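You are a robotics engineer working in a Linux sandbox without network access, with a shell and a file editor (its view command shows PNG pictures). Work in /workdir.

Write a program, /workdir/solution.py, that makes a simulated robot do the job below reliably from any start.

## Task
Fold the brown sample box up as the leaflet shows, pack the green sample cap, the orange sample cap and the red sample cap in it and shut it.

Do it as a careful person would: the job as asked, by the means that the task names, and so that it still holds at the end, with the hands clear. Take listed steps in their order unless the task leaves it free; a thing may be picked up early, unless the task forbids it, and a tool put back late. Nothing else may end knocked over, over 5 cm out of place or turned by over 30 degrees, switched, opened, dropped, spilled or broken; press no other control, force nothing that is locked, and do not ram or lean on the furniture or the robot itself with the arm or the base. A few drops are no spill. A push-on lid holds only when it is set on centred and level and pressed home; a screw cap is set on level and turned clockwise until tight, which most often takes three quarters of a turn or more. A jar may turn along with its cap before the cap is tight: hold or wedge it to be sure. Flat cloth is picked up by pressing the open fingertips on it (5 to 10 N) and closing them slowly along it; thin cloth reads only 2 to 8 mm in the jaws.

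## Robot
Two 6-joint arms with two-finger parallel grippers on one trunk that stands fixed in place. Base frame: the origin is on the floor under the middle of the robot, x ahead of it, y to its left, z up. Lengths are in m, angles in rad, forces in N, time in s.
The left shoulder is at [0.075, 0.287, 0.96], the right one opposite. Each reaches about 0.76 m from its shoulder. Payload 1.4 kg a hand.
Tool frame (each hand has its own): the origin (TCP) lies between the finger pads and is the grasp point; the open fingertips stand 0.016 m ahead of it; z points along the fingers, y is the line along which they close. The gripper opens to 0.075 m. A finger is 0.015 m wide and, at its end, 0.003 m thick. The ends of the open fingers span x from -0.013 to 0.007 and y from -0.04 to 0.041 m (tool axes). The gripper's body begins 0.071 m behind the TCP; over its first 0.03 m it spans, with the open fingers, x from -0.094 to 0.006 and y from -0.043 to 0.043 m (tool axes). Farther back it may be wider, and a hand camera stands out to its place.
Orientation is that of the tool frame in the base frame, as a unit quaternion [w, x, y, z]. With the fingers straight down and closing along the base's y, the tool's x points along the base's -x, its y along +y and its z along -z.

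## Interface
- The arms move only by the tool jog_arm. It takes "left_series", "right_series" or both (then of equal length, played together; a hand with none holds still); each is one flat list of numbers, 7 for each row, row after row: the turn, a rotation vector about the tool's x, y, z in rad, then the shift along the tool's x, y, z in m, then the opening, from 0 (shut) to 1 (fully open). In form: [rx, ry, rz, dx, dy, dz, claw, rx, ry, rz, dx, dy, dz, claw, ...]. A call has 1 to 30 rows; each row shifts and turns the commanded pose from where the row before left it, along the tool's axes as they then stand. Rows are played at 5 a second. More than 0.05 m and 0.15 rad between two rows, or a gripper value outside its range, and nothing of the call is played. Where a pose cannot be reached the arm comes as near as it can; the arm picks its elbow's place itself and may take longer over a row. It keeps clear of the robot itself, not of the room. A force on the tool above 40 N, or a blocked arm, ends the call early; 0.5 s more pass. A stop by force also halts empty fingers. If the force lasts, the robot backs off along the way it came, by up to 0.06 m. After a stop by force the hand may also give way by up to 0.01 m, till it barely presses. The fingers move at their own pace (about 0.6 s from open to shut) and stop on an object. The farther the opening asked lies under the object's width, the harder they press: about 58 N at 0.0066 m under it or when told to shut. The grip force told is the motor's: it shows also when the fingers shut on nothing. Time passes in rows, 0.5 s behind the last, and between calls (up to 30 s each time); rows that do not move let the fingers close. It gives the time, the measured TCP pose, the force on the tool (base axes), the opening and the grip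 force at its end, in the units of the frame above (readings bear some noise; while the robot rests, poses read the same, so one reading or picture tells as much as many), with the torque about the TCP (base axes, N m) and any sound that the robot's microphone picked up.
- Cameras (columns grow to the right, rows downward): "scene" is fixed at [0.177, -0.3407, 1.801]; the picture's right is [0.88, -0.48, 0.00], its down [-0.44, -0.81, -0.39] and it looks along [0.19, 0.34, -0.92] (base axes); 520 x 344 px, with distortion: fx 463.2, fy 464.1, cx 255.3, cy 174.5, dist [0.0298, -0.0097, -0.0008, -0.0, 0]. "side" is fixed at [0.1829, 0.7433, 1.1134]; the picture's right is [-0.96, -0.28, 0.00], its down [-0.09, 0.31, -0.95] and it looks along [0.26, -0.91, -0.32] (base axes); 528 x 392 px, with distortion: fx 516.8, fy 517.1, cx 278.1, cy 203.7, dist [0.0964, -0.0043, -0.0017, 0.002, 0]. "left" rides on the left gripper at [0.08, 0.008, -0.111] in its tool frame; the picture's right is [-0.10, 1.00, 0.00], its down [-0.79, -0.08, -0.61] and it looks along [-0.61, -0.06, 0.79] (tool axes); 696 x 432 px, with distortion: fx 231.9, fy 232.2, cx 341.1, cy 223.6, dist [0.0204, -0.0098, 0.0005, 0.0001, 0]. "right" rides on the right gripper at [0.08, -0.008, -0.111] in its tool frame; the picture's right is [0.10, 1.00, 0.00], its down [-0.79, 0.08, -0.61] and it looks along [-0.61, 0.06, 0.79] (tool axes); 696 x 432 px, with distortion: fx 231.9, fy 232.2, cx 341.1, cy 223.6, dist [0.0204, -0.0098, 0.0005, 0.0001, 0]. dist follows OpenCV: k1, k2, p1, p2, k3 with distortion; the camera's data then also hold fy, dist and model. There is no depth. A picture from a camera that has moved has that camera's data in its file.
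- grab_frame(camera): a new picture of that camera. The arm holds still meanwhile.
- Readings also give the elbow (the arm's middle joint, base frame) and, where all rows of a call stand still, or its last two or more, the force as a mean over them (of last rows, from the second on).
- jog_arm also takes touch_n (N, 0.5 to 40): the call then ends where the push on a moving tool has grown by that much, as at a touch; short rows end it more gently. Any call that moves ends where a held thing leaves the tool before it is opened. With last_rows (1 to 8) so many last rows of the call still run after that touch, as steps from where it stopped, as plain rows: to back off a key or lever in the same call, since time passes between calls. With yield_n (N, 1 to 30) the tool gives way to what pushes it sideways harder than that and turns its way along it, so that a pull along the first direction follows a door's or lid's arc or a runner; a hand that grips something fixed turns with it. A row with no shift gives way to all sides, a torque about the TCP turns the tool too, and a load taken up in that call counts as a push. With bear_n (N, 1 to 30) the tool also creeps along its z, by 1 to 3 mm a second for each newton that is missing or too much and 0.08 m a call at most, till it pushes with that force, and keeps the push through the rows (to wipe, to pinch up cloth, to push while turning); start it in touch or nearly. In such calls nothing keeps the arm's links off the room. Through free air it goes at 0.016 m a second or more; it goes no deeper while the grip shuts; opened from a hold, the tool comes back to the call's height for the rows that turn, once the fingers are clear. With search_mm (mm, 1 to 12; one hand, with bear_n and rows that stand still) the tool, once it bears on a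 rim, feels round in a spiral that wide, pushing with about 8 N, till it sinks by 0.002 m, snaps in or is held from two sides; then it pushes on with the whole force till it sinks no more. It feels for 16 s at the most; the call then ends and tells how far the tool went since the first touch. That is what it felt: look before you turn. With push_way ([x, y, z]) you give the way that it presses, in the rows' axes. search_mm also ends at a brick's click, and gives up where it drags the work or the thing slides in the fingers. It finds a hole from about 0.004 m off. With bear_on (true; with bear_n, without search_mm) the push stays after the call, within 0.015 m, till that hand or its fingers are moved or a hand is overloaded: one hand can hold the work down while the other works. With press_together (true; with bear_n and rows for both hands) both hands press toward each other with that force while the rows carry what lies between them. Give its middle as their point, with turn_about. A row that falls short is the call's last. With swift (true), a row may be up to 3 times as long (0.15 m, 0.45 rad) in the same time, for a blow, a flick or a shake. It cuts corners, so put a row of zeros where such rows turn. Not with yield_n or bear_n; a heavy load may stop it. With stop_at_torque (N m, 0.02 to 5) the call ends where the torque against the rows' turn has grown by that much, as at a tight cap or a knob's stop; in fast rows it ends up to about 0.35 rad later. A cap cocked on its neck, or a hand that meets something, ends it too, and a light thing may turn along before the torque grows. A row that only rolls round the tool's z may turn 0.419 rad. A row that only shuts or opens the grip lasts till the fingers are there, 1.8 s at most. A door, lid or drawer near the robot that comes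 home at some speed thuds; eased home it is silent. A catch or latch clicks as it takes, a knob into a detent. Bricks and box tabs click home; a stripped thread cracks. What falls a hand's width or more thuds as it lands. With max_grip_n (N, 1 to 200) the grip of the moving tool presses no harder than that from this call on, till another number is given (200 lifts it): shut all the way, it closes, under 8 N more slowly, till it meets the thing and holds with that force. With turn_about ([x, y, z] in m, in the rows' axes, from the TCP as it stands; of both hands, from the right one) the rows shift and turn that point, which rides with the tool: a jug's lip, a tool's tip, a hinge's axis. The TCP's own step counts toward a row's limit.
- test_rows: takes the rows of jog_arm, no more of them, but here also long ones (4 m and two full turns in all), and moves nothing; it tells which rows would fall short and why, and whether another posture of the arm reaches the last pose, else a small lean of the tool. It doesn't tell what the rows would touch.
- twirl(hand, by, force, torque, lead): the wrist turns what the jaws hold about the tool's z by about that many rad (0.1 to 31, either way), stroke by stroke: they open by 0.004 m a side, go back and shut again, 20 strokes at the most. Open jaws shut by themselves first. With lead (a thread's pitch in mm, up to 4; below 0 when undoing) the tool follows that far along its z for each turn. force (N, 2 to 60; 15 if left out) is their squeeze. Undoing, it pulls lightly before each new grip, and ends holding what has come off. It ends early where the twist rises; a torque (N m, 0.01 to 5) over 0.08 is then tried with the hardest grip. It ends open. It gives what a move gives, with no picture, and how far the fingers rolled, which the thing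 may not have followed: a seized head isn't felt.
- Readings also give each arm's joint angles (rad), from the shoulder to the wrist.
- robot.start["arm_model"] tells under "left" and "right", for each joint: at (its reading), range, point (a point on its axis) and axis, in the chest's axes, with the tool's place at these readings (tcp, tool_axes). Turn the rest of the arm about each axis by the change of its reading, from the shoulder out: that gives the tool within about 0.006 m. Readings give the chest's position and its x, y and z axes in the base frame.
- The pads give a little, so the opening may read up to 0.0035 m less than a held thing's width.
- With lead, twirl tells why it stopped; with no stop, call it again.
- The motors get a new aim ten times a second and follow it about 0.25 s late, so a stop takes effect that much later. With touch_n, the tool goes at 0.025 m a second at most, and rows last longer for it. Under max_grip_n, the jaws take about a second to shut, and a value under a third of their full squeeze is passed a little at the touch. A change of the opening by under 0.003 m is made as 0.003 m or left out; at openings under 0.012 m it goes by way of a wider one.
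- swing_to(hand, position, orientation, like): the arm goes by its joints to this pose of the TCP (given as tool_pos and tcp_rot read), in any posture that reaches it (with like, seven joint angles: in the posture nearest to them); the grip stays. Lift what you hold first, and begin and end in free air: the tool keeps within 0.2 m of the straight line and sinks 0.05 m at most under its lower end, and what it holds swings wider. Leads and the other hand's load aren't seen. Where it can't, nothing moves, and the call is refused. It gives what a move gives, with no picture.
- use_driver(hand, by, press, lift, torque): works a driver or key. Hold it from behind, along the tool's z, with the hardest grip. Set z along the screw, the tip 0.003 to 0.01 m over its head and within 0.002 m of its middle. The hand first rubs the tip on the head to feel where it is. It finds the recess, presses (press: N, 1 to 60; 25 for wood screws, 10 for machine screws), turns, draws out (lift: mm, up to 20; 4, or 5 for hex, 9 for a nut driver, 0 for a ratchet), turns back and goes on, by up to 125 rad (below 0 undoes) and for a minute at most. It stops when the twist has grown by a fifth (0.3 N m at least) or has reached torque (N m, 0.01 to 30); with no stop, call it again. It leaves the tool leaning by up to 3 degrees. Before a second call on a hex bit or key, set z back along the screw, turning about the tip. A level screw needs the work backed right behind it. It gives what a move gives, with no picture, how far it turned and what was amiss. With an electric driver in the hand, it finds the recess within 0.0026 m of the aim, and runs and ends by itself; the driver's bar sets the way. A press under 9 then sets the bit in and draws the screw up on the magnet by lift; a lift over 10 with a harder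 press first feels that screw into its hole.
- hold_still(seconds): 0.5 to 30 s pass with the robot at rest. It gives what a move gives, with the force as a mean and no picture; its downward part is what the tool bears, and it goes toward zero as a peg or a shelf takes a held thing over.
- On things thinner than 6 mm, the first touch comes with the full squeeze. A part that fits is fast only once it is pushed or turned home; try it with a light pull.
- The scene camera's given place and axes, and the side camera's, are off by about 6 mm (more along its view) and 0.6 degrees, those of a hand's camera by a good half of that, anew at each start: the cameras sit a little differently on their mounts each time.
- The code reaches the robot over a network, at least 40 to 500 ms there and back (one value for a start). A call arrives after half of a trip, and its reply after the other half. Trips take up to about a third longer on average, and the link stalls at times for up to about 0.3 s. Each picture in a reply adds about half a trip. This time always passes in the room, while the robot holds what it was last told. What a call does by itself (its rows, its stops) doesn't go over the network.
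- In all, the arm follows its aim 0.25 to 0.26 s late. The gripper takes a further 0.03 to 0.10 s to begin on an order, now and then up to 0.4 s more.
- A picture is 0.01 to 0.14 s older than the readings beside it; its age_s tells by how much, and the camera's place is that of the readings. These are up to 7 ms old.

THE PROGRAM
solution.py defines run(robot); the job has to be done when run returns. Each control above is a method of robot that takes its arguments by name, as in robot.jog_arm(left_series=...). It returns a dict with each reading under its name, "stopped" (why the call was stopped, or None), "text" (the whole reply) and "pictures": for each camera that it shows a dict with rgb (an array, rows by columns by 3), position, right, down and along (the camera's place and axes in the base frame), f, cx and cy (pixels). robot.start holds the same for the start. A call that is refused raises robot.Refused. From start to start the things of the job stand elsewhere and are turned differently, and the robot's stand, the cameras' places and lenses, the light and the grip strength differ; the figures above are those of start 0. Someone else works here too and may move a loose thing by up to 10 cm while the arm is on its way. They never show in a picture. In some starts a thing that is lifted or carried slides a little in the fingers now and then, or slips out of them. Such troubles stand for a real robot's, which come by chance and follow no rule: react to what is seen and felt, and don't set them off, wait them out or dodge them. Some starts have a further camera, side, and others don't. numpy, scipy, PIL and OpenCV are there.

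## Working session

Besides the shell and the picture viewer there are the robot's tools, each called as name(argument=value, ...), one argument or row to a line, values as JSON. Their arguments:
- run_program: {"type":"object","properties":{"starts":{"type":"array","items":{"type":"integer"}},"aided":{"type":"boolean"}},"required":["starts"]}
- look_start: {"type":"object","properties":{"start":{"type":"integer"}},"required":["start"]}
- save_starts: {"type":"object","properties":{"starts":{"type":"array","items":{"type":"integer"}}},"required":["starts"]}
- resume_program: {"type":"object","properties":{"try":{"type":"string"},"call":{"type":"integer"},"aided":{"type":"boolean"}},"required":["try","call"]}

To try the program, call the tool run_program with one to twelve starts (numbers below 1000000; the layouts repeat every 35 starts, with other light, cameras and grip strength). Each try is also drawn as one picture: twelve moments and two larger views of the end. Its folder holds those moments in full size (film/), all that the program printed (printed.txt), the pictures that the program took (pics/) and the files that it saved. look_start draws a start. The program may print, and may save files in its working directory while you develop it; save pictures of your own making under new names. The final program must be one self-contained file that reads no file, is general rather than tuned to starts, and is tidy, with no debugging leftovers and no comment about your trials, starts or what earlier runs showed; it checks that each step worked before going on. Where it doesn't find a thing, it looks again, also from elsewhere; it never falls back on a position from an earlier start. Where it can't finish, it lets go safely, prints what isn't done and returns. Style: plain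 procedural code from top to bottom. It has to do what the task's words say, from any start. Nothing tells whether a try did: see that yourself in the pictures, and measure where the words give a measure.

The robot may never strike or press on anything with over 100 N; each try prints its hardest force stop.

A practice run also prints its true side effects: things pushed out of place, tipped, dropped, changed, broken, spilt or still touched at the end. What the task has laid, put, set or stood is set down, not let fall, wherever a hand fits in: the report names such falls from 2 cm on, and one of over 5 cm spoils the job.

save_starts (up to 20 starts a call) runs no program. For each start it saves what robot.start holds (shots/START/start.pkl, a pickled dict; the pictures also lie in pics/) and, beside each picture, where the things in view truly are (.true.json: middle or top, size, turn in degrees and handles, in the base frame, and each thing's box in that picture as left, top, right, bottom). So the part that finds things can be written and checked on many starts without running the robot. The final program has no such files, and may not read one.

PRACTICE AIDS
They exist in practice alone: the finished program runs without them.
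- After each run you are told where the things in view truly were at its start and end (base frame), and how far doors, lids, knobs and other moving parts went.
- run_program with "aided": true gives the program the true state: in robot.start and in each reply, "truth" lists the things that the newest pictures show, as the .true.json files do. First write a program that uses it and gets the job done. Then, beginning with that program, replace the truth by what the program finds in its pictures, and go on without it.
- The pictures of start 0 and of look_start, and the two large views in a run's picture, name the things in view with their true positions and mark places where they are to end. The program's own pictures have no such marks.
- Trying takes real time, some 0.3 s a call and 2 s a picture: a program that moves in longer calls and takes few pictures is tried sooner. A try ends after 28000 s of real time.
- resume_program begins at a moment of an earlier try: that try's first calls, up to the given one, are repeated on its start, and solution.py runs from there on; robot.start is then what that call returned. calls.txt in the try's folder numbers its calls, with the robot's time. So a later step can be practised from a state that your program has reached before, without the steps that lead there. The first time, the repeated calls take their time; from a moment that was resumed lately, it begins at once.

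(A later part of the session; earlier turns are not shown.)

```bash
cd /workdir; ls; wc -l src/*.py; cat b.sh; cat src/a_arms.py
```

```text
b.sh
cal.py
cal2.py
cal3.py
callat.sh
d2.py
d2.sh
design.py
dry.py
dry2.py
exp
fit0.py
geo.py
kin.py
last.sh
ld.py
lg.py
lib0.py
lib1.py
lib2.py
lib3.py
maps.pkl
maps.py
mk.sh
mont.py
out.txt
pics
poses.pkl
probe.pkl
runs
s2.sh
scan.py
shots
show.sh
solution.py
src
start0
sv.sh
t.py
t2.py
v
vis.py
  328 src/a_arms.py
  270 src/b_sight.py
  157 src/c_setup.py
  294 src/d_moves.py
  117 src/dbg.py
  160 src/e_caps.py
  286 src/f_steps.py
   22 src/z_run.py
 1634 total
#!/bin/bash
cd /workdir; cat src/[a-z]_*.py src/dbg.py "$@" > solution.py; python3 -m pyflakes solution.py 2>/dev/null | head; python3 -c "compile(open('solution.py').read(),'s','exec')"
"""Folds a die-cut mailer box, packs three caps in it and shuts it, with two arms.

The flat blank first serves as a calibration target for both arms. Each crease is then started by a pinch, folded
well past its place to beat the spring of the card, and measured in the hand cameras against a jointed model.
The base frame is in metres. The box frame is in millimetres: u from the front wall to the lid, v to the left of
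that, z up from the table. Angles of tools and creases are in degrees, joint angles in radians.
"""
import re
from types import SimpleNamespace

import cv2
import numpy as np
from scipy.ndimage import (binary_fill_holes, distance_transform_edt, gaussian_filter1d, map_coordinates,
                           uniform_filter1d)
from scipy.optimize import least_squares
from scipy.spatial.transform import Rotation

HANDS = ("left", "right")
SIDE = {"left": 1, "right": -1}
OTHER = {"left": "right", "right": "left"}
TABLE = 0.74
UP = np.array([0.0, 0.0, 1.0])
FINGERS_DOWN = np.diag([-1.0, 1.0, -1.0])
WRIST_TO_TOOL = np.array([[0.0, 0, 1], [0, 1, 0], [-1, 0, 0]])
TOOL_OFFSET = np.array([0.044, 0, 0.1663])
JOINT_LOW = np.array([-2.58, -1.535, 0.27, -1.535, 0.035, -2.059])
JOINT_HIGH = np.array([3.01, 2.059, 3.054, 1.535, 3.106, 2.059])
JOINT_STIFFNESS = np.array([80, 80, 80, 10, 10, 10.0])
JOINT_FRICTION = np.radians([0.4, 1.1, 0.85, 1.0, 0.75, 0.8])
JOINT_PLAY = np.radians([0.14, 0.09, 0.08, 0.16, 0.14, 0.25])
JOINT_SAG = np.radians([0, 0, 0, 0.7, 0.7, 0.3])
FULL_GRIP = 200
# The robot keeps these balls (x, y, z in the tool frame, radius) out of the block that its trunk stands in
GUARD_BALLS = np.array([(-20, 0, -45, 44), (-80, 0, -86, 51), (80, 0, -111, 28), (-44, 0, -166, 45)]) / 1000
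TRUNK = np.array([0.154, 0.373, 0.842])

NOW = SimpleNamespace(robot=None, reply=None, sounds="", box=None, free=None, caps={}, places={})
ARM = {hand: SimpleNamespace() for hand in HANDS}


class Trouble(Exception):
    """A move was stopped or can't be made, or a check failed."""


# ---------------------------------------------------------------- geometry

def rot(vector):
    return cv2.Rodrigues(np.asarray(vector, float))[0]


def rotvec(matrix):
    return cv2.Rodrigues(matrix)[0].ravel()


def about(axis, degrees):
    return rot(np.asarray(axis, float) * np.radians(degrees))


def norm(vector):
    return float(np.linalg.norm(vector))


def sin(degrees):
    return np.sin(np.radians(degrees))


def cos(degrees):
    return np.cos(np.radians(degrees))


def wrap(degrees):
    return (degrees + 180) % 360 - 180


def facing(yaw, pitch=0.0, roll=0.0):
    """Fingers down and the camera looking toward yaw; pitch tips the fingers that way, roll to the left of it."""
    return about(UP, yaw) @ about((1, 0, 0), roll) @ about((0, -1, 0), pitch) @ FINGERS_DOWN


def fingertip(x=1.0, y=0.0):
    """A point in the plane of the fingertips, from millimetres along the tool's x and y."""
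    return np.array([x, y, 16.0]) / 1000


# ---------------------------------------------------------------- arm model

def shoulder(hand):
    return np.array([0.06, 0.3 * SIDE[hand], 0.96])


def chain(hand, q):
    """The nominal tool place and axes, and the place and axis of each joint."""
    s = SIDE[hand]
    links = (((0, 0, -s), 0, (0.02, 0, 0)), ((0, 1, 0), 0, (0, 0, 0.264)), ((0, 1, 0), np.pi / 2, (0.245, 0, 0.06)),
             ((0, 1, 0), 0, (0.074, 0, 0)), ((0, 0, s), np.pi / 2, (0, 0, 0)), ((-s, 0, 0), 0, (0, 0, 0)))
    place, turn, origins, axes = shoulder(hand), np.eye(3), [], []
    for angle, (axis, zero, link) in zip(q, links):
        origins.append(place)
        axes.append(turn @ axis)
        turn = turn @ rot(np.multiply(axis, angle - zero))
        place = place + turn @ link
    turn = turn @ WRIST_TO_TOOL
    return place + turn @ TOOL_OFFSET, turn, np.array(origins), np.array(axes)


def jacobian(hand, q, point):
    place, turn, origins, axes = chain(hand, q)
    return np.cross(axes, place + turn @ point - origins).T


def inverse(hand, place, turn):
    """The nominal joint angles for a tool pose."""
    s = SIDE[hand]
    wrist = place - turn @ TOOL_OFFSET - shoulder(hand)
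    swing = np.arctan2(wrist[1], wrist[0])
    local = rot(-swing * UP) @ turn @ WRIST_TO_TOOL.T
    dip = np.arctan2(-local[2, 0], local[0, 0])
    out, up = np.hypot(*wrist[:2]) - 0.02 - 0.074 * np.cos(dip), wrist[2] + 0.074 * np.sin(dip)
    upper, fore = 0.264, np.hypot(0.245, 0.06)
    stretch = (out ** 2 + up ** 2 - upper ** 2 - fore ** 2) / (2 * upper * fore)
    if abs(stretch) > 1:
        raise Trouble(f"the {hand} arm can't reach {np.round(place, 3)}")
    bend = np.arccos(stretch)
    lift = np.arctan2(out, up) - np.arctan2(fore * np.sin(bend), upper + fore * np.cos(bend))
    elbow = bend + np.arctan2(0.06, 0.245)
    return np.array([-s * swing, lift, elbow, dip - lift - elbow + np.pi / 2,
                     np.pi / 2 + s * np.arcsin(np.clip(local[1, 0], -1, 1)),
                     -s * np.arctan2(-local[1, 2], local[1, 1])])


def sag(hand, q):
    """How far the wrist joints give under the gripper's weight."""
    return JOINT_SAG * jacobian(hand, q, (-0.035, 0, -0.1))[2] * -8.8


def true_pose(hand, q, error):
    """The tool pose for joint readings q. error holds six joint offsets, then the shoulder's shift and tilt."""
    q = q + error[:6]
    place, turn = chain(hand, q + sag(hand, q))[:2]
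    tilt = rot((*error[9:11], 0))
    return shoulder(hand) + error[6:9] + tilt @ (place - shoulder(hand)), tilt @ turn


def solve(hand, at, turn, point, spare=0.03):
    """The joint readings at which a point of the tool truly lies at the given place."""
    error = ARM[hand].error
    tilt = rot((*error[9:11], 0)).T
    q = inverse(hand, shoulder(hand) + tilt @ (at - turn @ point - shoulder(hand) - error[6:9]), tilt @ turn)
    q = q - sag(hand, q) - error[:6]
    if np.any(q < JOINT_LOW + spare) or np.any(q > JOINT_HIGH - spare):
        raise Trouble(f"a joint of the {hand} arm is at its limit for {np.round(at, 3)}")
    return q


def can_reach(hand, at, turn, point=fingertip()):
    """Whether a tool point gets there with the joints off their limits, the elbow bent and the hand off the trunk."""
    try:
        q = solve(hand, at, turn, point, spare=0.1)
    except Trouble:
        return False
    place, axes = chain(hand, q)[:2]
    outside = np.maximum(np.abs(place + GUARD_BALLS[:, :3] @ axes.T) - TRUNK, 0)
    return q[2] > 0.62 and (np.linalg.norm(outside, axis=1) - GUARD_BALLS[:, 3]).min() > 0.008


def less_play(hand, q):
    """Joint readings, less the play on the side that each motor pulls to."""
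    return q - JOINT_PLAY * np.clip((ARM[hand].command_q - q) / (JOINT_FRICTION - JOINT_PLAY), -1, 1)


def joints(hand):
    return less_play(hand, np.delete(NOW.reply[hand + "_joint angles"], 2))


def where(hand):
    """The true place of the tool point in use, and the tool's axes."""
    place, turn = true_pose(hand, joints(hand), ARM[hand].error)
    return place + turn @ ARM[hand].aim["point"], turn


def gap(hand):
    return NOW.reply[hand + "_gripper_width"] * 1000


# ---------------------------------------------------------------- moving

def rebase(hand):
    """Takes the measured pose as the command, as the robot does at the start and after a stop."""
    arm = ARM[hand]
    w, x, y, z = NOW.reply[hand + "_tcp_rot"]
    arm.command = np.array(NOW.reply[hand + "_tool_pos"]), Rotation.from_quat([x, y, z, w]).as_matrix()
    arm.command_q = np.delete(NOW.reply[hand + "_joint angles"], 2)


def aim_here(hand):
    arm = ARM[hand]
    arm.q, arm.heading = joints(hand), np.zeros(6)
    at, turn = where(hand)
    arm.aim.update(at=at, turn=turn, push=np.zeros(3))


def to(at=None, turn=None, gap=None, push=None, point=None):
    """A waypoint: the place of a tool point, the tool's axes, the opening in mm and the force to push with."""
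    given = dict(at=at, turn=turn, gap=gap, push=push, point=point)
    return {key: value for key, value in given.items() if value is not None}


def use(hand, point):
    """Steers another point of the tool from now on."""
    aim = ARM[hand].aim
    aim.update(at=aim["at"] + aim["turn"] @ (point - aim["point"]), point=point)


def target(hand, q, aim):
    """The joint command that leads q by the friction and by what it takes to push as aimed."""
    arm = ARM[hand]
    arm.heading = np.clip(arm.heading + (q - arm.q) / np.radians(0.15), -1, 1)
    arm.q = q
    lead = np.where(arm.heading > 0, *arm.friction) * arm.heading
    lead = lead + jacobian(hand, q, aim["point"]).T @ aim["push"] / JOINT_STIFFNESS
    return np.clip(q + lead, JOINT_LOW + 0.02, JOINT_HIGH - 0.02), aim["gap"]


def row(hand, q, opening):
    arm = ARM[hand]
    (place, turn), (new_place, new_turn) = arm.command, chain(hand, q)[:2]
    shift, twist = turn.T @ (new_place - place), rotvec(turn.T @ new_turn)
    share = 1 / max(1, norm(shift) / 0.049, norm(twist) / 0.148)
    arm.command, arm.command_q = (place + turn @ shift * share, turn @ rot(twist * share)), q
    return [float(value) for value in (*twist * share, *shift * share, np.clip(opening / 75, 0, 1))]


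def play(targets, **options):
    """Plays joint commands for one or both hands. Springy card can look like a lost load: that stop is passed."""
    NOW.sounds = ""
    for _ in range(20):
        count = len(next(iter(targets.values())))
        if not count:
            return
        idle = {hand: [(arm.command_q, arm.aim["gap"])] * count for hand, arm in ARM.items()}
        series = {hand + "_series": [value for step in steps[:30] for value in row(hand, *step)]
                  for hand, steps in targets.items()}
        NOW.reply = NOW.robot.jog_arm(**series, **options)
        text = NOW.reply["text"]
        NOW.sounds += " ".join(re.findall("heard.*", text))
        if not NOW.reply["stopped"] and "out of reach" not in text:
            targets = {hand: steps[30:] for hand, steps in targets.items()}
            continue
        for hand in HANDS:
            rebase(hand)
        stop = re.search(r"stopped in row (\d+)", text)
        if not stop or "left the tool" not in text:
            break
        done = min(int(stop.group(1)), count) - 1
        targets = {hand: steps[done:done + 1] + steps[done:] for hand, steps in {**idle, **targets}.items()}
    for hand in HANDS:
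        aim_here(hand)
    raise Trouble(f"a move was cut short ({NOW.reply['stopped']})")


def blend(start, end, share):
    mixed = {key: start[key] + (end[key] - start[key]) * share for key in ("at", "push", "point")}
    return dict(mixed, gap=end["gap"], turn=start["turn"] @ rot(rotvec(start["turn"].T @ end["turn"]) * share))


def move(ways, step=0.025, turn_step=0.11, push_step=5, hold=1, **options):
    """Moves one or both hands along straight lines through their waypoints, then holds for some rows."""
    aims = {hand: [ARM[hand].aim] for hand in ways}
    for leg in zip(*ways.values()):
        ends = {hand: (aims[hand][-1], {**aims[hand][-1], **way}) for hand, way in zip(ways, leg)}
        count = max(max(1, norm(b["at"] - a["at"]) / step, norm(b["point"] - a["point"]) / step,
                        norm(rotvec(a["turn"].T @ b["turn"])) / turn_step, norm(b["push"] - a["push"]) / push_step)
                    for a, b in ends.values())
        count = int(np.ceil(count - 1e-6))
        for hand in ways:
            aims[hand] += [blend(*ends[hand], (i + 1) / count) for i in range(count)]
    aims = {hand: steps[1:] + steps[-1:] * hold for hand, steps in aims.items()}
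    poses = {hand: [solve(hand, aim["at"], aim["turn"], aim["point"]) for aim in aims[hand]] for hand in ways}
    for hand in ways:
        ARM[hand].aim = aims[hand][-1]
    play({hand: [target(hand, *pair) for pair in zip(poses[hand], aims[hand])] for hand in ways}, **options)


def go(hand, *ways, **options):
    move({hand: ways}, **options)


def travel(ways, hold=0, **options):
    """Moves one or both hands by their joints through free air."""
    aims = {hand: {**ARM[hand].aim, "push": np.zeros(3), "point": fingertip(), **way} for hand, way in ways.items()}
    ends = {hand: (ARM[hand].q, solve(hand, aim["at"], aim["turn"], aim["point"])) for hand, aim in aims.items()}
    count = 1
    for hand in ways:
        poses = [chain(hand, q) for q in np.linspace(*ends[hand], 11)]
        for a, b in zip(poses, poses[1:]):
            count = max(count, 10 * norm(b[0] - a[0]) / 0.04, 10 * norm(rotvec(a[1].T @ b[1])) / 0.125)
        ARM[hand].aim = aims[hand]
    shares = np.minimum(1, np.arange(1, np.ceil(count) + 1 + hold) / np.ceil(count))
    play({hand: [target(hand, a + (b - a) * share, aims[hand]) for share in shares]
          for hand, (a, b) in ends.items()}, **options)


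def settle(hand, tries=2):
    """Learns each joint's friction from where it came to rest, and closes in on the aim."""
    arm = ARM[hand]
    for left in range(tries, -1, -1):
        arm.q = joints(hand)
        lag = (arm.command_q - arm.q) * arm.heading
        for j in np.flatnonzero(np.abs(arm.heading) > 0.99):
            arm.friction[int(arm.heading[j] < 0), j] = np.clip(lag[j], 0.2 * JOINT_FRICTION[j], 2.4 * JOINT_FRICTION[j])
        if not left or norm(where(hand)[0] - arm.aim["at"]) < 0.0012:
            return
        go(hand, to(), hold=2)


def servo(hand, ways, most, **options):
    """Follows waypoints against a load, pushing harder (up to most newtons) for what it falls short."""
    for way in ways:
        go(hand, way, **options)
        aim = ARM[hand].aim
        levers = jacobian(hand, joints(hand), aim["point"])
        push = aim["push"] + 0.6 * np.linalg.solve(levers / JOINT_STIFFNESS @ levers.T, aim["at"] - where(hand)[0])
        aim["push"] = push * most / max(most, norm(push))


def wait(seconds):
    NOW.reply = NOW.robot.hold_still(seconds=seconds)
```

```bash
cd /workdir; cat src/c_setup.py
```

```text
# ---------------------------------------------------------------- calibration

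# x, y toward the hand's own side, height, then yaw, pitch and roll toward the other side
CALIBRATION_POSES = ((0.36, 0.14, 0.20, 0, 8, 12), (0.36, 0.24, 0.13, 75, 15, 0), (0.38, 0.17, 0.09, 0, 12, 50),
                     (0.45, 0.08, 0.11, 10, 28, 0), (0.35, 0.05, 0.10, 10, 25, -35), (0.36, 0.02, 0.10, -55, 0, 12),
                     (0.29, 0.06, 0.10, 20, 0, 0))
ARM_DOUBT = np.repeat([0.04, 0.006, 0.014, 0.003, 0.006], [6, 3, 2, 3, 3])
FINGER_APEXES = np.array([(0.0065, -0.0395, 0.016), (0.0065, 0.0395, 0.016)])


def resting(hand):
    return to(np.array([0.27, 0.32 * SIDE[hand] - 0.02, 0.91]), facing(0))


def rest(*hands):
    away = [hand for hand in hands if norm(ARM[hand].aim["at"] - resting(hand)["at"]) > 0.02]
    if away:
        travel({hand: resting(hand) for hand in away})


def find_apexes(view):
    """Where the two open fingertips end in a hand camera's picture; not a number where the background is dark."""
    apexes = np.full((2, 2), np.nan)
    for k, (column, line) in enumerate(np.int32(project(view, FINGER_APEXES, MOUNT[view.camera]))):
        patch = np.float32(view.rgb[line - 16:line + 16, column - 20:column + 20, 0])
        patch = cv2.resize(cv2.GaussianBlur(patch, (0, 0), 0.6), None, fx=4, fy=4, interpolation=cv2.INTER_CUBIC)
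        dark, light = np.percentile(patch, 2), np.median(patch[:40])
        labels = cv2.connectedComponents(np.uint8(patch < (dark + light) / 2))[1]
        lines, columns = np.nonzero(labels == np.bincount(labels[-1], minlength=2)[1:].argmax() + 1)
        if light > 2 * dark and len(lines) and lines.min() > 8:
            apexes[k] = column - 20.375 + columns[lines < lines.min() + 4].mean() / 4, line - 16.5 + lines.min() / 4
    return apexes


def fit_arms(views, box):
    """Fits both arms' errors to the camera poses seen against the blank. Gives the worst view's misfit."""
    middle = np.array([box["x"], box["y"], TABLE])
    noise = np.diag(np.repeat([0.0005, 0.002], 3) ** 2)
    weights = [np.linalg.cholesky(np.linalg.inv(view.doubt + noise)).T for view in views]
    apexes = {view.camera: (view, np.ma.median(np.ma.masked_invalid(
        [other.apexes for other in views if other.camera == view.camera]), axis=0)) for view in views}
    scales = np.r_[ARM_DOUBT, ARM_DOUBT, 0.03, 0.03, 0.1]

    def misses(x):
        x = x * scales
        errors, shift, turn = dict(zip(HANDS, x[:34].reshape(2, 17))), flat(x[34:36]), rot(x[36] * UP)
        parts = []
        for view, weight in zip(views, weights):
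            place, axes = camera_pose(view.camera, view.q, errors[view.camera])
            seen_place, seen_axes = middle + shift + turn @ (view.seen[0] - middle), turn @ view.seen[1]
            parts.append(weight @ np.r_[place - seen_place, rotvec(axes @ seen_axes.T)])
        for hand, (view, pixels) in apexes.items():
            parts.append(np.ma.filled(project(view, FINGER_APEXES, mount(hand, errors[hand])) - pixels, 0).ravel() / 0.6)
        return np.concatenate(parts + [x / scales])

    result = least_squares(misses, np.zeros(len(scales)), loss="soft_l1", f_scale=2, ftol=1e-4)
    x = result.x * scales
    for hand, error in zip(HANDS, x[:34].reshape(2, 17)):
        ARM[hand].error = error
        aim_here(hand)
    for view in views:
        view.pose = camera_pose(view.camera, view.q, ARM[view.camera].error)
    NOW.box = {**box, "x": box["x"] + x[34], "y": box["y"] + x[35], "yaw": box["yaw"] + np.degrees(x[36])}
    return np.sqrt((result.fun[:6 * len(views)].reshape(-1, 6) ** 2).mean(1)).max()


def sight_blank(view, box):
    """Adds to a view the pose that its camera must have if the flat blank lies as box says."""
    near = search([view], box, np.arange(-9, 10, 3), 0.08)[0]
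    turn = about(UP, box["yaw"] - near["yaw"])
    place = flat([box["x"], box["y"]]) + turn @ (view.pose[0] - flat([near["x"], near["y"]]))
    result = fit([SimpleNamespace(**{**vars(view), "pose": (place, turn @ view.pose[1])})], box, {}, (0.015, 0.06),
                 (20, 14, 9, 6, 4, 3))
    view.seen, view.doubt, view.apexes = result.poses[0], result.doubt * 2, find_apexes(view)
    return result.hits > 60 and result.share > 0.75


def calibrate():
    """Finds the flat blank and looks at it from many postures with each hand."""
    for _ in range(3):
        travel({hand: dict(resting(hand), gap=75) for hand in HANDS}, hold=3)
        overview = [take_view(camera) for camera in ("scene", *HANDS)]
        blank = {"x": 0.4, "y": 0.0, "yaw": 0.0, **dict.fromkeys(PANELS, 0.0)}
        blank = search(overview, blank, np.arange(0, 360, 6), 0.35)[0]
        views = []
        for hand in HANDS:
            s = SIDE[hand]
            for x, y, height, yaw, pitch, roll in CALIBRATION_POSES:
                travel({hand: to(np.array([x, s * y, TABLE + height]), facing(-s * yaw, pitch, -s * roll))}, hold=4)
                settle(hand, tries=0)
                view = take_view(hand)
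                if sight_blank(view, blank):
                    views.append(view)
                    if len(views) == 1 or views[-2].camera != hand:
                        fit_arms(views, blank)
            travel({hand: to(np.array([0.3, s * 0.15, 0.9]), facing(0))})
            rest(hand)
        if all(sum(view.camera == hand for view in views) >= 5 for hand in HANDS) and fit_arms(views, blank) < 3:
            for view in overview[1:]:
                view.pose = camera_pose(view.camera, view.q, ARM[view.camera].error)
            return overview + views
    raise Trouble("the flat box wasn't seen well enough to calibrate the arms")


# ---------------------------------------------------------------- table and caps

CAPS = ("green", "orange", "red")
CAP_RADIUS, CAP_HEIGHT = 0.029, 0.026


def cap_colours(view):
    red, green, blue = np.moveaxis(view.logs, -1, 0)
    fiery = (red - green > 0.42) & (red - blue > 0.9)
    yellowish = green - blue > 0.6 * (red - green)
    return {"green": (green - red > 0.55) & (green - blue > 0.38), "orange": fiery & yellowish, "red": fiery & ~yellowish}


def find_cap(views, colour):
    """The place of a cap in the nearest view that shows it whole, or None."""
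    found = []
    for view in views:
        mask = np.uint8(from_above(view, cap_colours(view)[colour], CAP_HEIGHT / 2) > 0.5)
        for contour in cv2.findContours(mask, cv2.RETR_EXTERNAL, cv2.CHAIN_APPROX_SIMPLE)[0]:
            moments = cv2.moments(cv2.convexHull(contour))
            if moments["m00"] < 80:
                continue
            place = GRID[0, 0] + CELL * np.array([moments["m01"], moments["m10"]]) / moments["m00"]
            sight = np.append(place, TABLE) - view.pose[0]
            radius = CAP_RADIUS - CELL / 2
            whole = np.pi * radius ** 2 + 2 * radius * CAP_HEIGHT * norm(sight[:2]) / -sight[2]
            misfit = abs(moments["m00"] * CELL ** 2 / whole - 1)
            if misfit < 0.25 and place[0] < 0.78 and abs(place[1]) < 0.58:
                found.append((norm(sight) + 2 * misfit, *place))
    return np.array(min(found)[1:]) if found else None


def map_table(views):
    """Marks the cells that more views show as table or card than as floor, leaflet or anything else."""
    votes = 0
    for view in views:
        labels = cv2.connectedComponents(cv2.erode(np.uint8(view.card != 0), np.ones((3, 3))))[1]
        table = (labels > 0) & (np.bincount(labels.ravel())[labels] > 6000)
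        grey = (view.light < -0.7) & (view.logs[..., 1] - view.logs[..., 0] < 0.15)
        caps = cv2.dilate(np.uint8(sum(cap_colours(view).values())), np.ones((9, 9))) > 0
        votes = votes + from_above(view, np.where(table, 1, np.where(grey | caps, 0, -1)))
    disc = cv2.getStructuringElement(cv2.MORPH_ELLIPSE, (19, 19))
    free = cv2.morphologyEx(np.uint8(votes > 0.5), cv2.MORPH_CLOSE, disc) & (votes > -1.5)
    labels = cv2.connectedComponents(cv2.morphologyEx(free, cv2.MORPH_OPEN, disc))[1]
    NOW.free = binary_fill_holes(labels == np.bincount(labels[labels > 0]).argmax())


def room(start, way):
    """How far the free table goes from a place in a direction."""
    steps = np.arange(0, 0.8, CELL)
    return steps[np.argmin(sample(np.float32(NOW.free), cell(np.array(start) + np.outer(steps, way))) > 0.5)]
```

```bash
cd /workdir; cat src/d_moves.py
```

```text
# ---------------------------------------------------------------- looking at the box

def box_top():
    return max(solid[:, 2].max() for solid in solids(NOW.box))


def measure(views, guesses, loose, turns, reach):
    """Places the box, scans the loose creases (name -> range) from each guess, and refines the best outcome."""
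    outcomes = []
    for guess in guesses:
        box = search(views, {**NOW.box, **guess}, turns, reach)[0]
        box = fit(views, box, dict(x=0.01, y=0.01, yaw=3), (0.001, 0.004), (10, 6)).box
        for name in list(loose) * min(2, len(loose)):
            box[name] = scan(views, box, name, *loose[name])
        outcomes.append((coverage(views, box), box))
    spread = {"x": 0.01, "y": 0.01, "yaw": 3, **dict.fromkeys(PANELS, 0.6), **dict.fromkeys(loose, 6)}
    return fit(views, max(outcomes, key=lambda pair: pair[0])[1], spread, (0.0007, 0.003), (6, 4, 3))


def survey(loose=None, guesses=({},)):
    """Looks at the box with both hands and brings NOW.box up to date. Looks again from higher up if it must."""
    for higher in (0, 0.04, 0.08):
        middle = spot(30, 0)
        x, y = np.clip(middle[0] - 0.05, 0.3, 0.38), np.clip(middle[1], -0.06, 0.06)
        z = max(TABLE + 0.13, box_top() + 0.05) + higher
        ways = {hand: to(np.array([x, y + s * 0.15, z]), facing(0, 8, -s * 8), 0) for hand, s in SIDE.items()}
        for hand in HANDS:
            rise(hand, z - 0.03)
        for hand in HANDS:
            if SIDE[hand] * (ARM[hand].aim["at"][1] - y) < -0.05:
                travel({hand: ways[hand]})
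        travel(ways, hold=4, max_grip_n=FULL_GRIP)
        views = [take_view(hand) for hand in HANDS]
        for turns, reach in (((-15, -10, -5, 0, 5, 10, 15), 0.05), (np.arange(-180, 180, 6), 0.25)):
            result = measure(views, guesses, loose or {}, turns, reach)
            if result.hits > 70 and result.share > 0.7:
                NOW.box = result.box
                return
    raise Trouble("the box can't be made out in the pictures")


# ---------------------------------------------------------------- simple moves

def rise(hand, z):
    """Straight up to a height, or as far toward it as the arm reaches."""
    at, turn = ARM[hand].aim["at"], ARM[hand].aim["turn"]
    for height in np.arange(z, at[2] + 0.01, -0.015):
        if can_reach(hand, np.append(at[:2], height), turn):
            return go(hand, to(np.append(at[:2], height), push=np.zeros(3)), hold=0)


def come(hand, way, alone=True):
    """Brings a hand to a place over the work. Unless the other hand is holding the box, it makes room."""
    parting = {OTHER[hand]: resting(OTHER[hand])} if alone else {}
    travel({hand: way, **parting}, max_grip_n=FULL_GRIP)


def hover(hand, way, over=0.012, high=0.06, tries=2, alone=True):
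    """Comes down to just over a waypoint, and settles there."""
    come(hand, dict(way, at=way["at"] + high * UP), alone)
    go(hand, to(way["at"] + over * UP), step=0.015, hold=3)
    settle(hand, tries)


def press(hand, at, turn, force, alone=True):
    """Holds the card down with the closed fingertips."""
    hover(hand, to(at, turn, 0), high=0.075, tries=1, alone=alone)
    go(hand, to(at), to(push=-force * UP), step=0.005, push_step=2.5)


def lift_off(hand, height=0.075):
    go(hand, to(push=np.zeros(3)), to(ARM[hand].aim["at"] + height * UP), push_step=7, hold=0)


def check_card(hand):
    if not 0.9 < gap(hand) < 6:
        raise Trouble(f"the {hand} hand isn't holding the card")


def take(hand, at, turn, opening=30, alone=True):
    """Grips standing card by its faces."""
    hover(hand, to(at, turn, opening), over=0.03, tries=1, alone=alone)
    go(hand, to(at), step=0.012, hold=2)
    go(hand, to(gap=0), hold=2, max_grip_n=40)
    check_card(hand)


def leave(hand, opening=30, back=0.05):
    aim = ARM[hand].aim
    go(hand, to(gap=opening), to(), to(aim["at"] - back * aim["turn"][:, 2]), hold=0, max_grip_n=FULL_GRIP)


def leaning(yaw, to_u=0.0, to_v=0.0):
    """Tool axes in the box's frame: looking toward yaw, with the fingers tipped toward u and v."""
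    return rot(along(np.radians(to_v), -np.radians(to_u), 0)) @ facing(NOW.box["yaw"] + yaw)


def astride(out, pitch, roll):
    """Tool axes with the jaws across a crease whose panel points to out. The tool looks along the crease, away from
    the robot; pitch tips the fingers that way, and roll outward."""
    axis = along(out[1], -out[0], 0)
    return about(axis, roll) @ facing(np.degrees(np.arctan(axis[1] / axis[0])), pitch)


def finger(out, outer, opening, x):
    """The tip of the finger on the outer (1) or inner (-1) side of a crease, when the jaws stand astride it."""
    return fingertip(x, outer * np.sign(astride(out, 0, 0)[:, 1] @ along(*out, 0)) * opening / 2)


def first_reachable(hand, options, poses):
    """The first option for which the hand reaches all of poses(option) with room to spare."""
    for option in options:
        if all(can_reach(hand, *pose) for pose in poses(option)):
            return option
    raise Trouble(f"the box lies out of the {hand} hand's reach")


def back_off():
    """Lets go and draws both hands out of the work."""
    for hand in HANDS:
        aim_here(hand)
        aim = ARM[hand].aim
        if aim["at"][2] > TABLE + 0.12 and gap(hand) < 0.9:
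            continue
        try:
            if 50 < gap(hand) < 62 and aim["gap"] == 0:
                go(hand, to(np.append(aim["at"][:2], max(TABLE + 0.011, aim["at"][2] - 0.06))), step=0.008)
            leave(hand, min(75, gap(hand) + 20), 0.04)
            rise(hand, TABLE + 0.13)
        except Trouble:
            aim_here(hand)


def achieve(what, done, act, tries, loose=None, guesses=({},)):
    """Acts and looks until the box shows what is wanted."""
    for _ in range(tries):
        if done():
            return
        try:
            act()
        except (Trouble, NOW.robot.Refused) as trouble:
            print(f"{what}: {trouble}")
            back_off()
        survey(loose, guesses)
    if not done():
        raise Trouble(f"couldn't {what}")


# ---------------------------------------------------------------- shifting the box

def lies_at(x, y, yaw, near=0.014, degrees=5):
    return np.hypot(NOW.box["x"] - x, NOW.box["y"] - y) < near and abs(wrap(NOW.box["yaw"] - yaw)) < degrees


# Small panels, in the box's frame: a fingertip on one of them takes the blank along in any direction
DRAG_POINTS = [(u, s * v) for s in (1, -1) for u, v in ((-88, 121), (0, 122), (85, 121), (180, 111))] + [(246, 0), (-134, 0)]


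def drag_stroke(goal, pivot):
    """Slides the flat blank under two fingertips: to the pivot, then round it, then to the goal."""
    middle, twist = spot(50, 0, 3), wrap(goal[2] - NOW.box["yaw"])
    end = np.append(goal[:2], middle[2]) + about(UP, goal[2]) @ (0.05, 0, 0)
    if abs(twist) > 30:
        end = np.append(pivot, middle[2])
        twist = 0 if norm(end - middle) > 0.045 else np.clip(twist, -70, 70)

    def track(u, v, share):
        return np.array([middle + (end - middle) * part + about(UP, twist * part) @ (spot(u, v, 3) - middle)
                         for part in np.linspace(0, 1.1 * share, 9)])

    def turn(hand, at):
        return facing(-SIDE[hand] * 15, np.interp(at[0], (0.22, 0.36, 0.42, 0.56), (-18, -5, 8, 30)), -SIDE[hand] * 14)

    def pulls(hand, places):
        ways = [(b, (b - a) / max(norm(b - a), 1e-4)) for a, b in zip(places, places[1:])]
        return [to(at + 0.003 * way, turn(hand, at), push=4 * way - 9 * UP) for at, way in ways]

    options = []
    for share in (1, 0.7, 0.4):
        tracks = [track(u, v, share) for u, v in DRAG_POINTS]
        tracks = [places for places in tracks if places[:, 0].min() > max(0.24, table_edges()[0] + 0.025)]
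        options += [(np.abs(left[:, :2] - (0.38, 0.15)).mean() + np.abs(right[:, :2] - (0.38, -0.15)).mean() - share,
                     share, {"left": left, "right": right})
                    for left in tracks for right in tracks if (left - right)[:, 1].min() > 0.15]
    for _, share, tips in sorted(options, key=lambda option: option[0]):
        if all(can_reach(hand, at + lift * UP, turn(hand, at)) for hand in HANDS for at in tips[hand] for lift in (0, 0.05)):
            break
    else:
        raise Trouble("the blank lies out of reach")
    travel({hand: to(tips[hand][0] + 0.04 * UP, turn(hand, tips[hand][0]), 0) for hand in HANDS})
    move({hand: [to(tips[hand][0] + 0.01 * UP)] for hand in HANDS}, step=0.015, hold=2)
    move({hand: [to(tips[hand][0]), to(push=-9 * UP)] for hand in HANDS}, step=0.005, push_step=3)
    move({hand: pulls(hand, tips[hand]) for hand in HANDS}, step=0.015)
    move({hand: [to(where(hand)[0], push=np.zeros(3)), to(where(hand)[0] + 0.05 * UP)] for hand in HANDS}, hold=0)
    x, y = (middle + (end - middle) * share - about(UP, twist * share) @ along(0.05, 0, 0))[:2]
    NOW.box.update(x=x, y=y, yaw=NOW.box["yaw"] + twist * share)


def carry_stroke(goal):
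    """Slides the box toward the goal by one of its standing sides, as far as one grip allows."""
    start = np.array([NOW.box[key] for key in POSE])
    change = np.array([goal[0] - start[0], goal[1] - start[1], wrap(goal[2] - start[2])])

    def pose(share, side, heading, pitch):
        x, y, yaw = start + change * share
        return np.array([x, y, TABLE + 0.022]) + about(UP, yaw) @ (0, side * 0.102, 0), facing(yaw + heading, pitch)

    sides = [s for name, s in SIDE.items() if abs(NOW.box[name + " side"] - 90) < 15]
    options = [(-10 * share + pitch / 20 - 3 * SIDE[hand] * pose(share / 2, s, 0, 0)[0][1], hand, share, s, heading, pitch)
               for hand in HANDS for s in sides for heading in (0, 180) for pitch in (0, 12) for share in (1, 0.6, 0.3)]
    for _, hand, share, *grip in sorted(options):
        path = [pose(part, *grip) for part in np.linspace(0, share, 9)]
        if all(can_reach(hand, at + lift * UP, turn) for at, turn in path for lift in (0, 0.06)):
            take(hand, *path[0])
            go(hand, *[to(at + 0.002 * UP, turn) for at, turn in path[1:]], hold=2)
            NOW.box.update(zip(POSE, start + change * share))
            leave(hand)
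            return
    raise Trouble("no side of the box can be gripped")


def bring(goal):
    achieve("bring the box into place", lambda: lies_at(*goal), lambda: carry_stroke(goal), 4)


# ---------------------------------------------------------------- creasing

KEPT = 0.585  # the share of a fold that stays when the card is let go


def pinch(hand, crease, out, length):
    """Starts a flat crease: one finger holds the card down behind it, the other catches the edge and rolls it up."""
    at = spot(*(np.array(crease) - (66 - length) * np.array(out)), 3)
    pitch = first_reachable(hand, range(0, 18, 2), lambda p: [(at, astride(out, p, 32), finger(out, -1, 50, 1))])
    x = 1 if pitch < 8 else 5
    hover(hand, to(at, astride(out, pitch, -4.2), 72, point=finger(out, -1, 75, x)))
    go(hand, to(at), to(push=-16 * UP), step=0.005, push_step=3)
    go(hand, to(gap=40, point=finger(out, -1, 66, x)), hold=2, max_grip_n=10)
    go(hand, to(turn=astride(out, pitch, 32), point=finger(out, -1, 50, x)), turn_step=0.09, hold=0)
    go(hand, to(gap=75, point=finger(out, -1, 75, x)), to(push=np.zeros(3)), to(at + 0.01 * UP),
       to(at + 0.05 * UP, astride(out, pitch, 5)), push_step=10, hold=0, max_grip_n=FULL_GRIP)


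def fork(hand, crease, out, length, depth, pitch, alone=True):
    """Slides one finger under a raised panel, to depth from its crease, and closes the other on it."""
    def place(far, z):
        return spot(*(np.array(crease) + far * np.array(out)), z)

    way = to(place(length + 8, 4.5), astride(out, pitch, -62), 30, point=finger(out, 1, 30, 5))
    hover(hand, way, over=0.0025, high=0.055, alone=alone)
    go(hand, to(place(length + 2, 4.5)), to(place(depth, 4.5)), step=0.006, hold=2)
    go(hand, to(point=finger(out, 1, 16, 5)), to(gap=0, point=finger(out, 1, -8, 5)), hold=2, max_grip_n=50)
    use(hand, fingertip(5))
    check_card(hand)


def fold(hand, crease, out, length, top, slide):
    """Folds a panel over to top degrees and eases it back. The box slides along to keep the arm in reach."""
    def pose(angle, pitch, slid):
        far = 19 * cos(angle) + slid
        return spot(*(np.array(crease) + far * np.array(out)), 3 + 19 * sin(angle)), astride(out, pitch, angle - 90)

    def over(pitch):
        return [pose(angle, pitch, slide * (angle - 28) / (top - 28)) for angle in np.linspace(38, top, 8)]

    pitch = first_reachable(hand, range(8, 36, 2), over)
    fork(hand, crease, out, length, 21, pitch)
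    go(hand, *[to(*step) for step in over(pitch)], hold=2)
    wait(8)
    go(hand, *[to(*pose(top * (KEPT + (1 - KEPT) * share), pitch, slide * share)) for share in np.linspace(1, 0, 5)])
    leave(hand)


def start_crease(hand, names, crease, out, length, elsewhere):
    """Pinches until the panel stands far enough off the table for a finger."""
    shifts = iter((0, 0, 1, 0.5, -0.5, 0, 1, -0.5, 0.5, 0))

    def act():
        pinch(hand, np.array(crease) + next(shifts) * np.array(elsewhere), out, length)

    achieve("lift the " + names[0], lambda: sum(NOW.box[name] for name in names) >= 17, act, 10,
            dict.fromkeys(names[:1], (0, 44)))


def stand_up(hand, name, crease, out, length, top=152, slide=0):
    """Folds a panel to top degrees, so that it springs back to where it is wanted."""
    def act():
        start_crease(hand, [name], crease, out, length, 20 * np.abs(out[::-1]))
        fold(hand, crease, out, length, top, slide)
        NOW.box[name] = top * KEPT

    ears = {child: (-30, 20) for child, panel in PANELS.items() if panel[0] == name}
    achieve("fold the " + name, lambda: NOW.box[name] > top * KEPT - 12, act, 3, {name: (0, 110), **ears})
```

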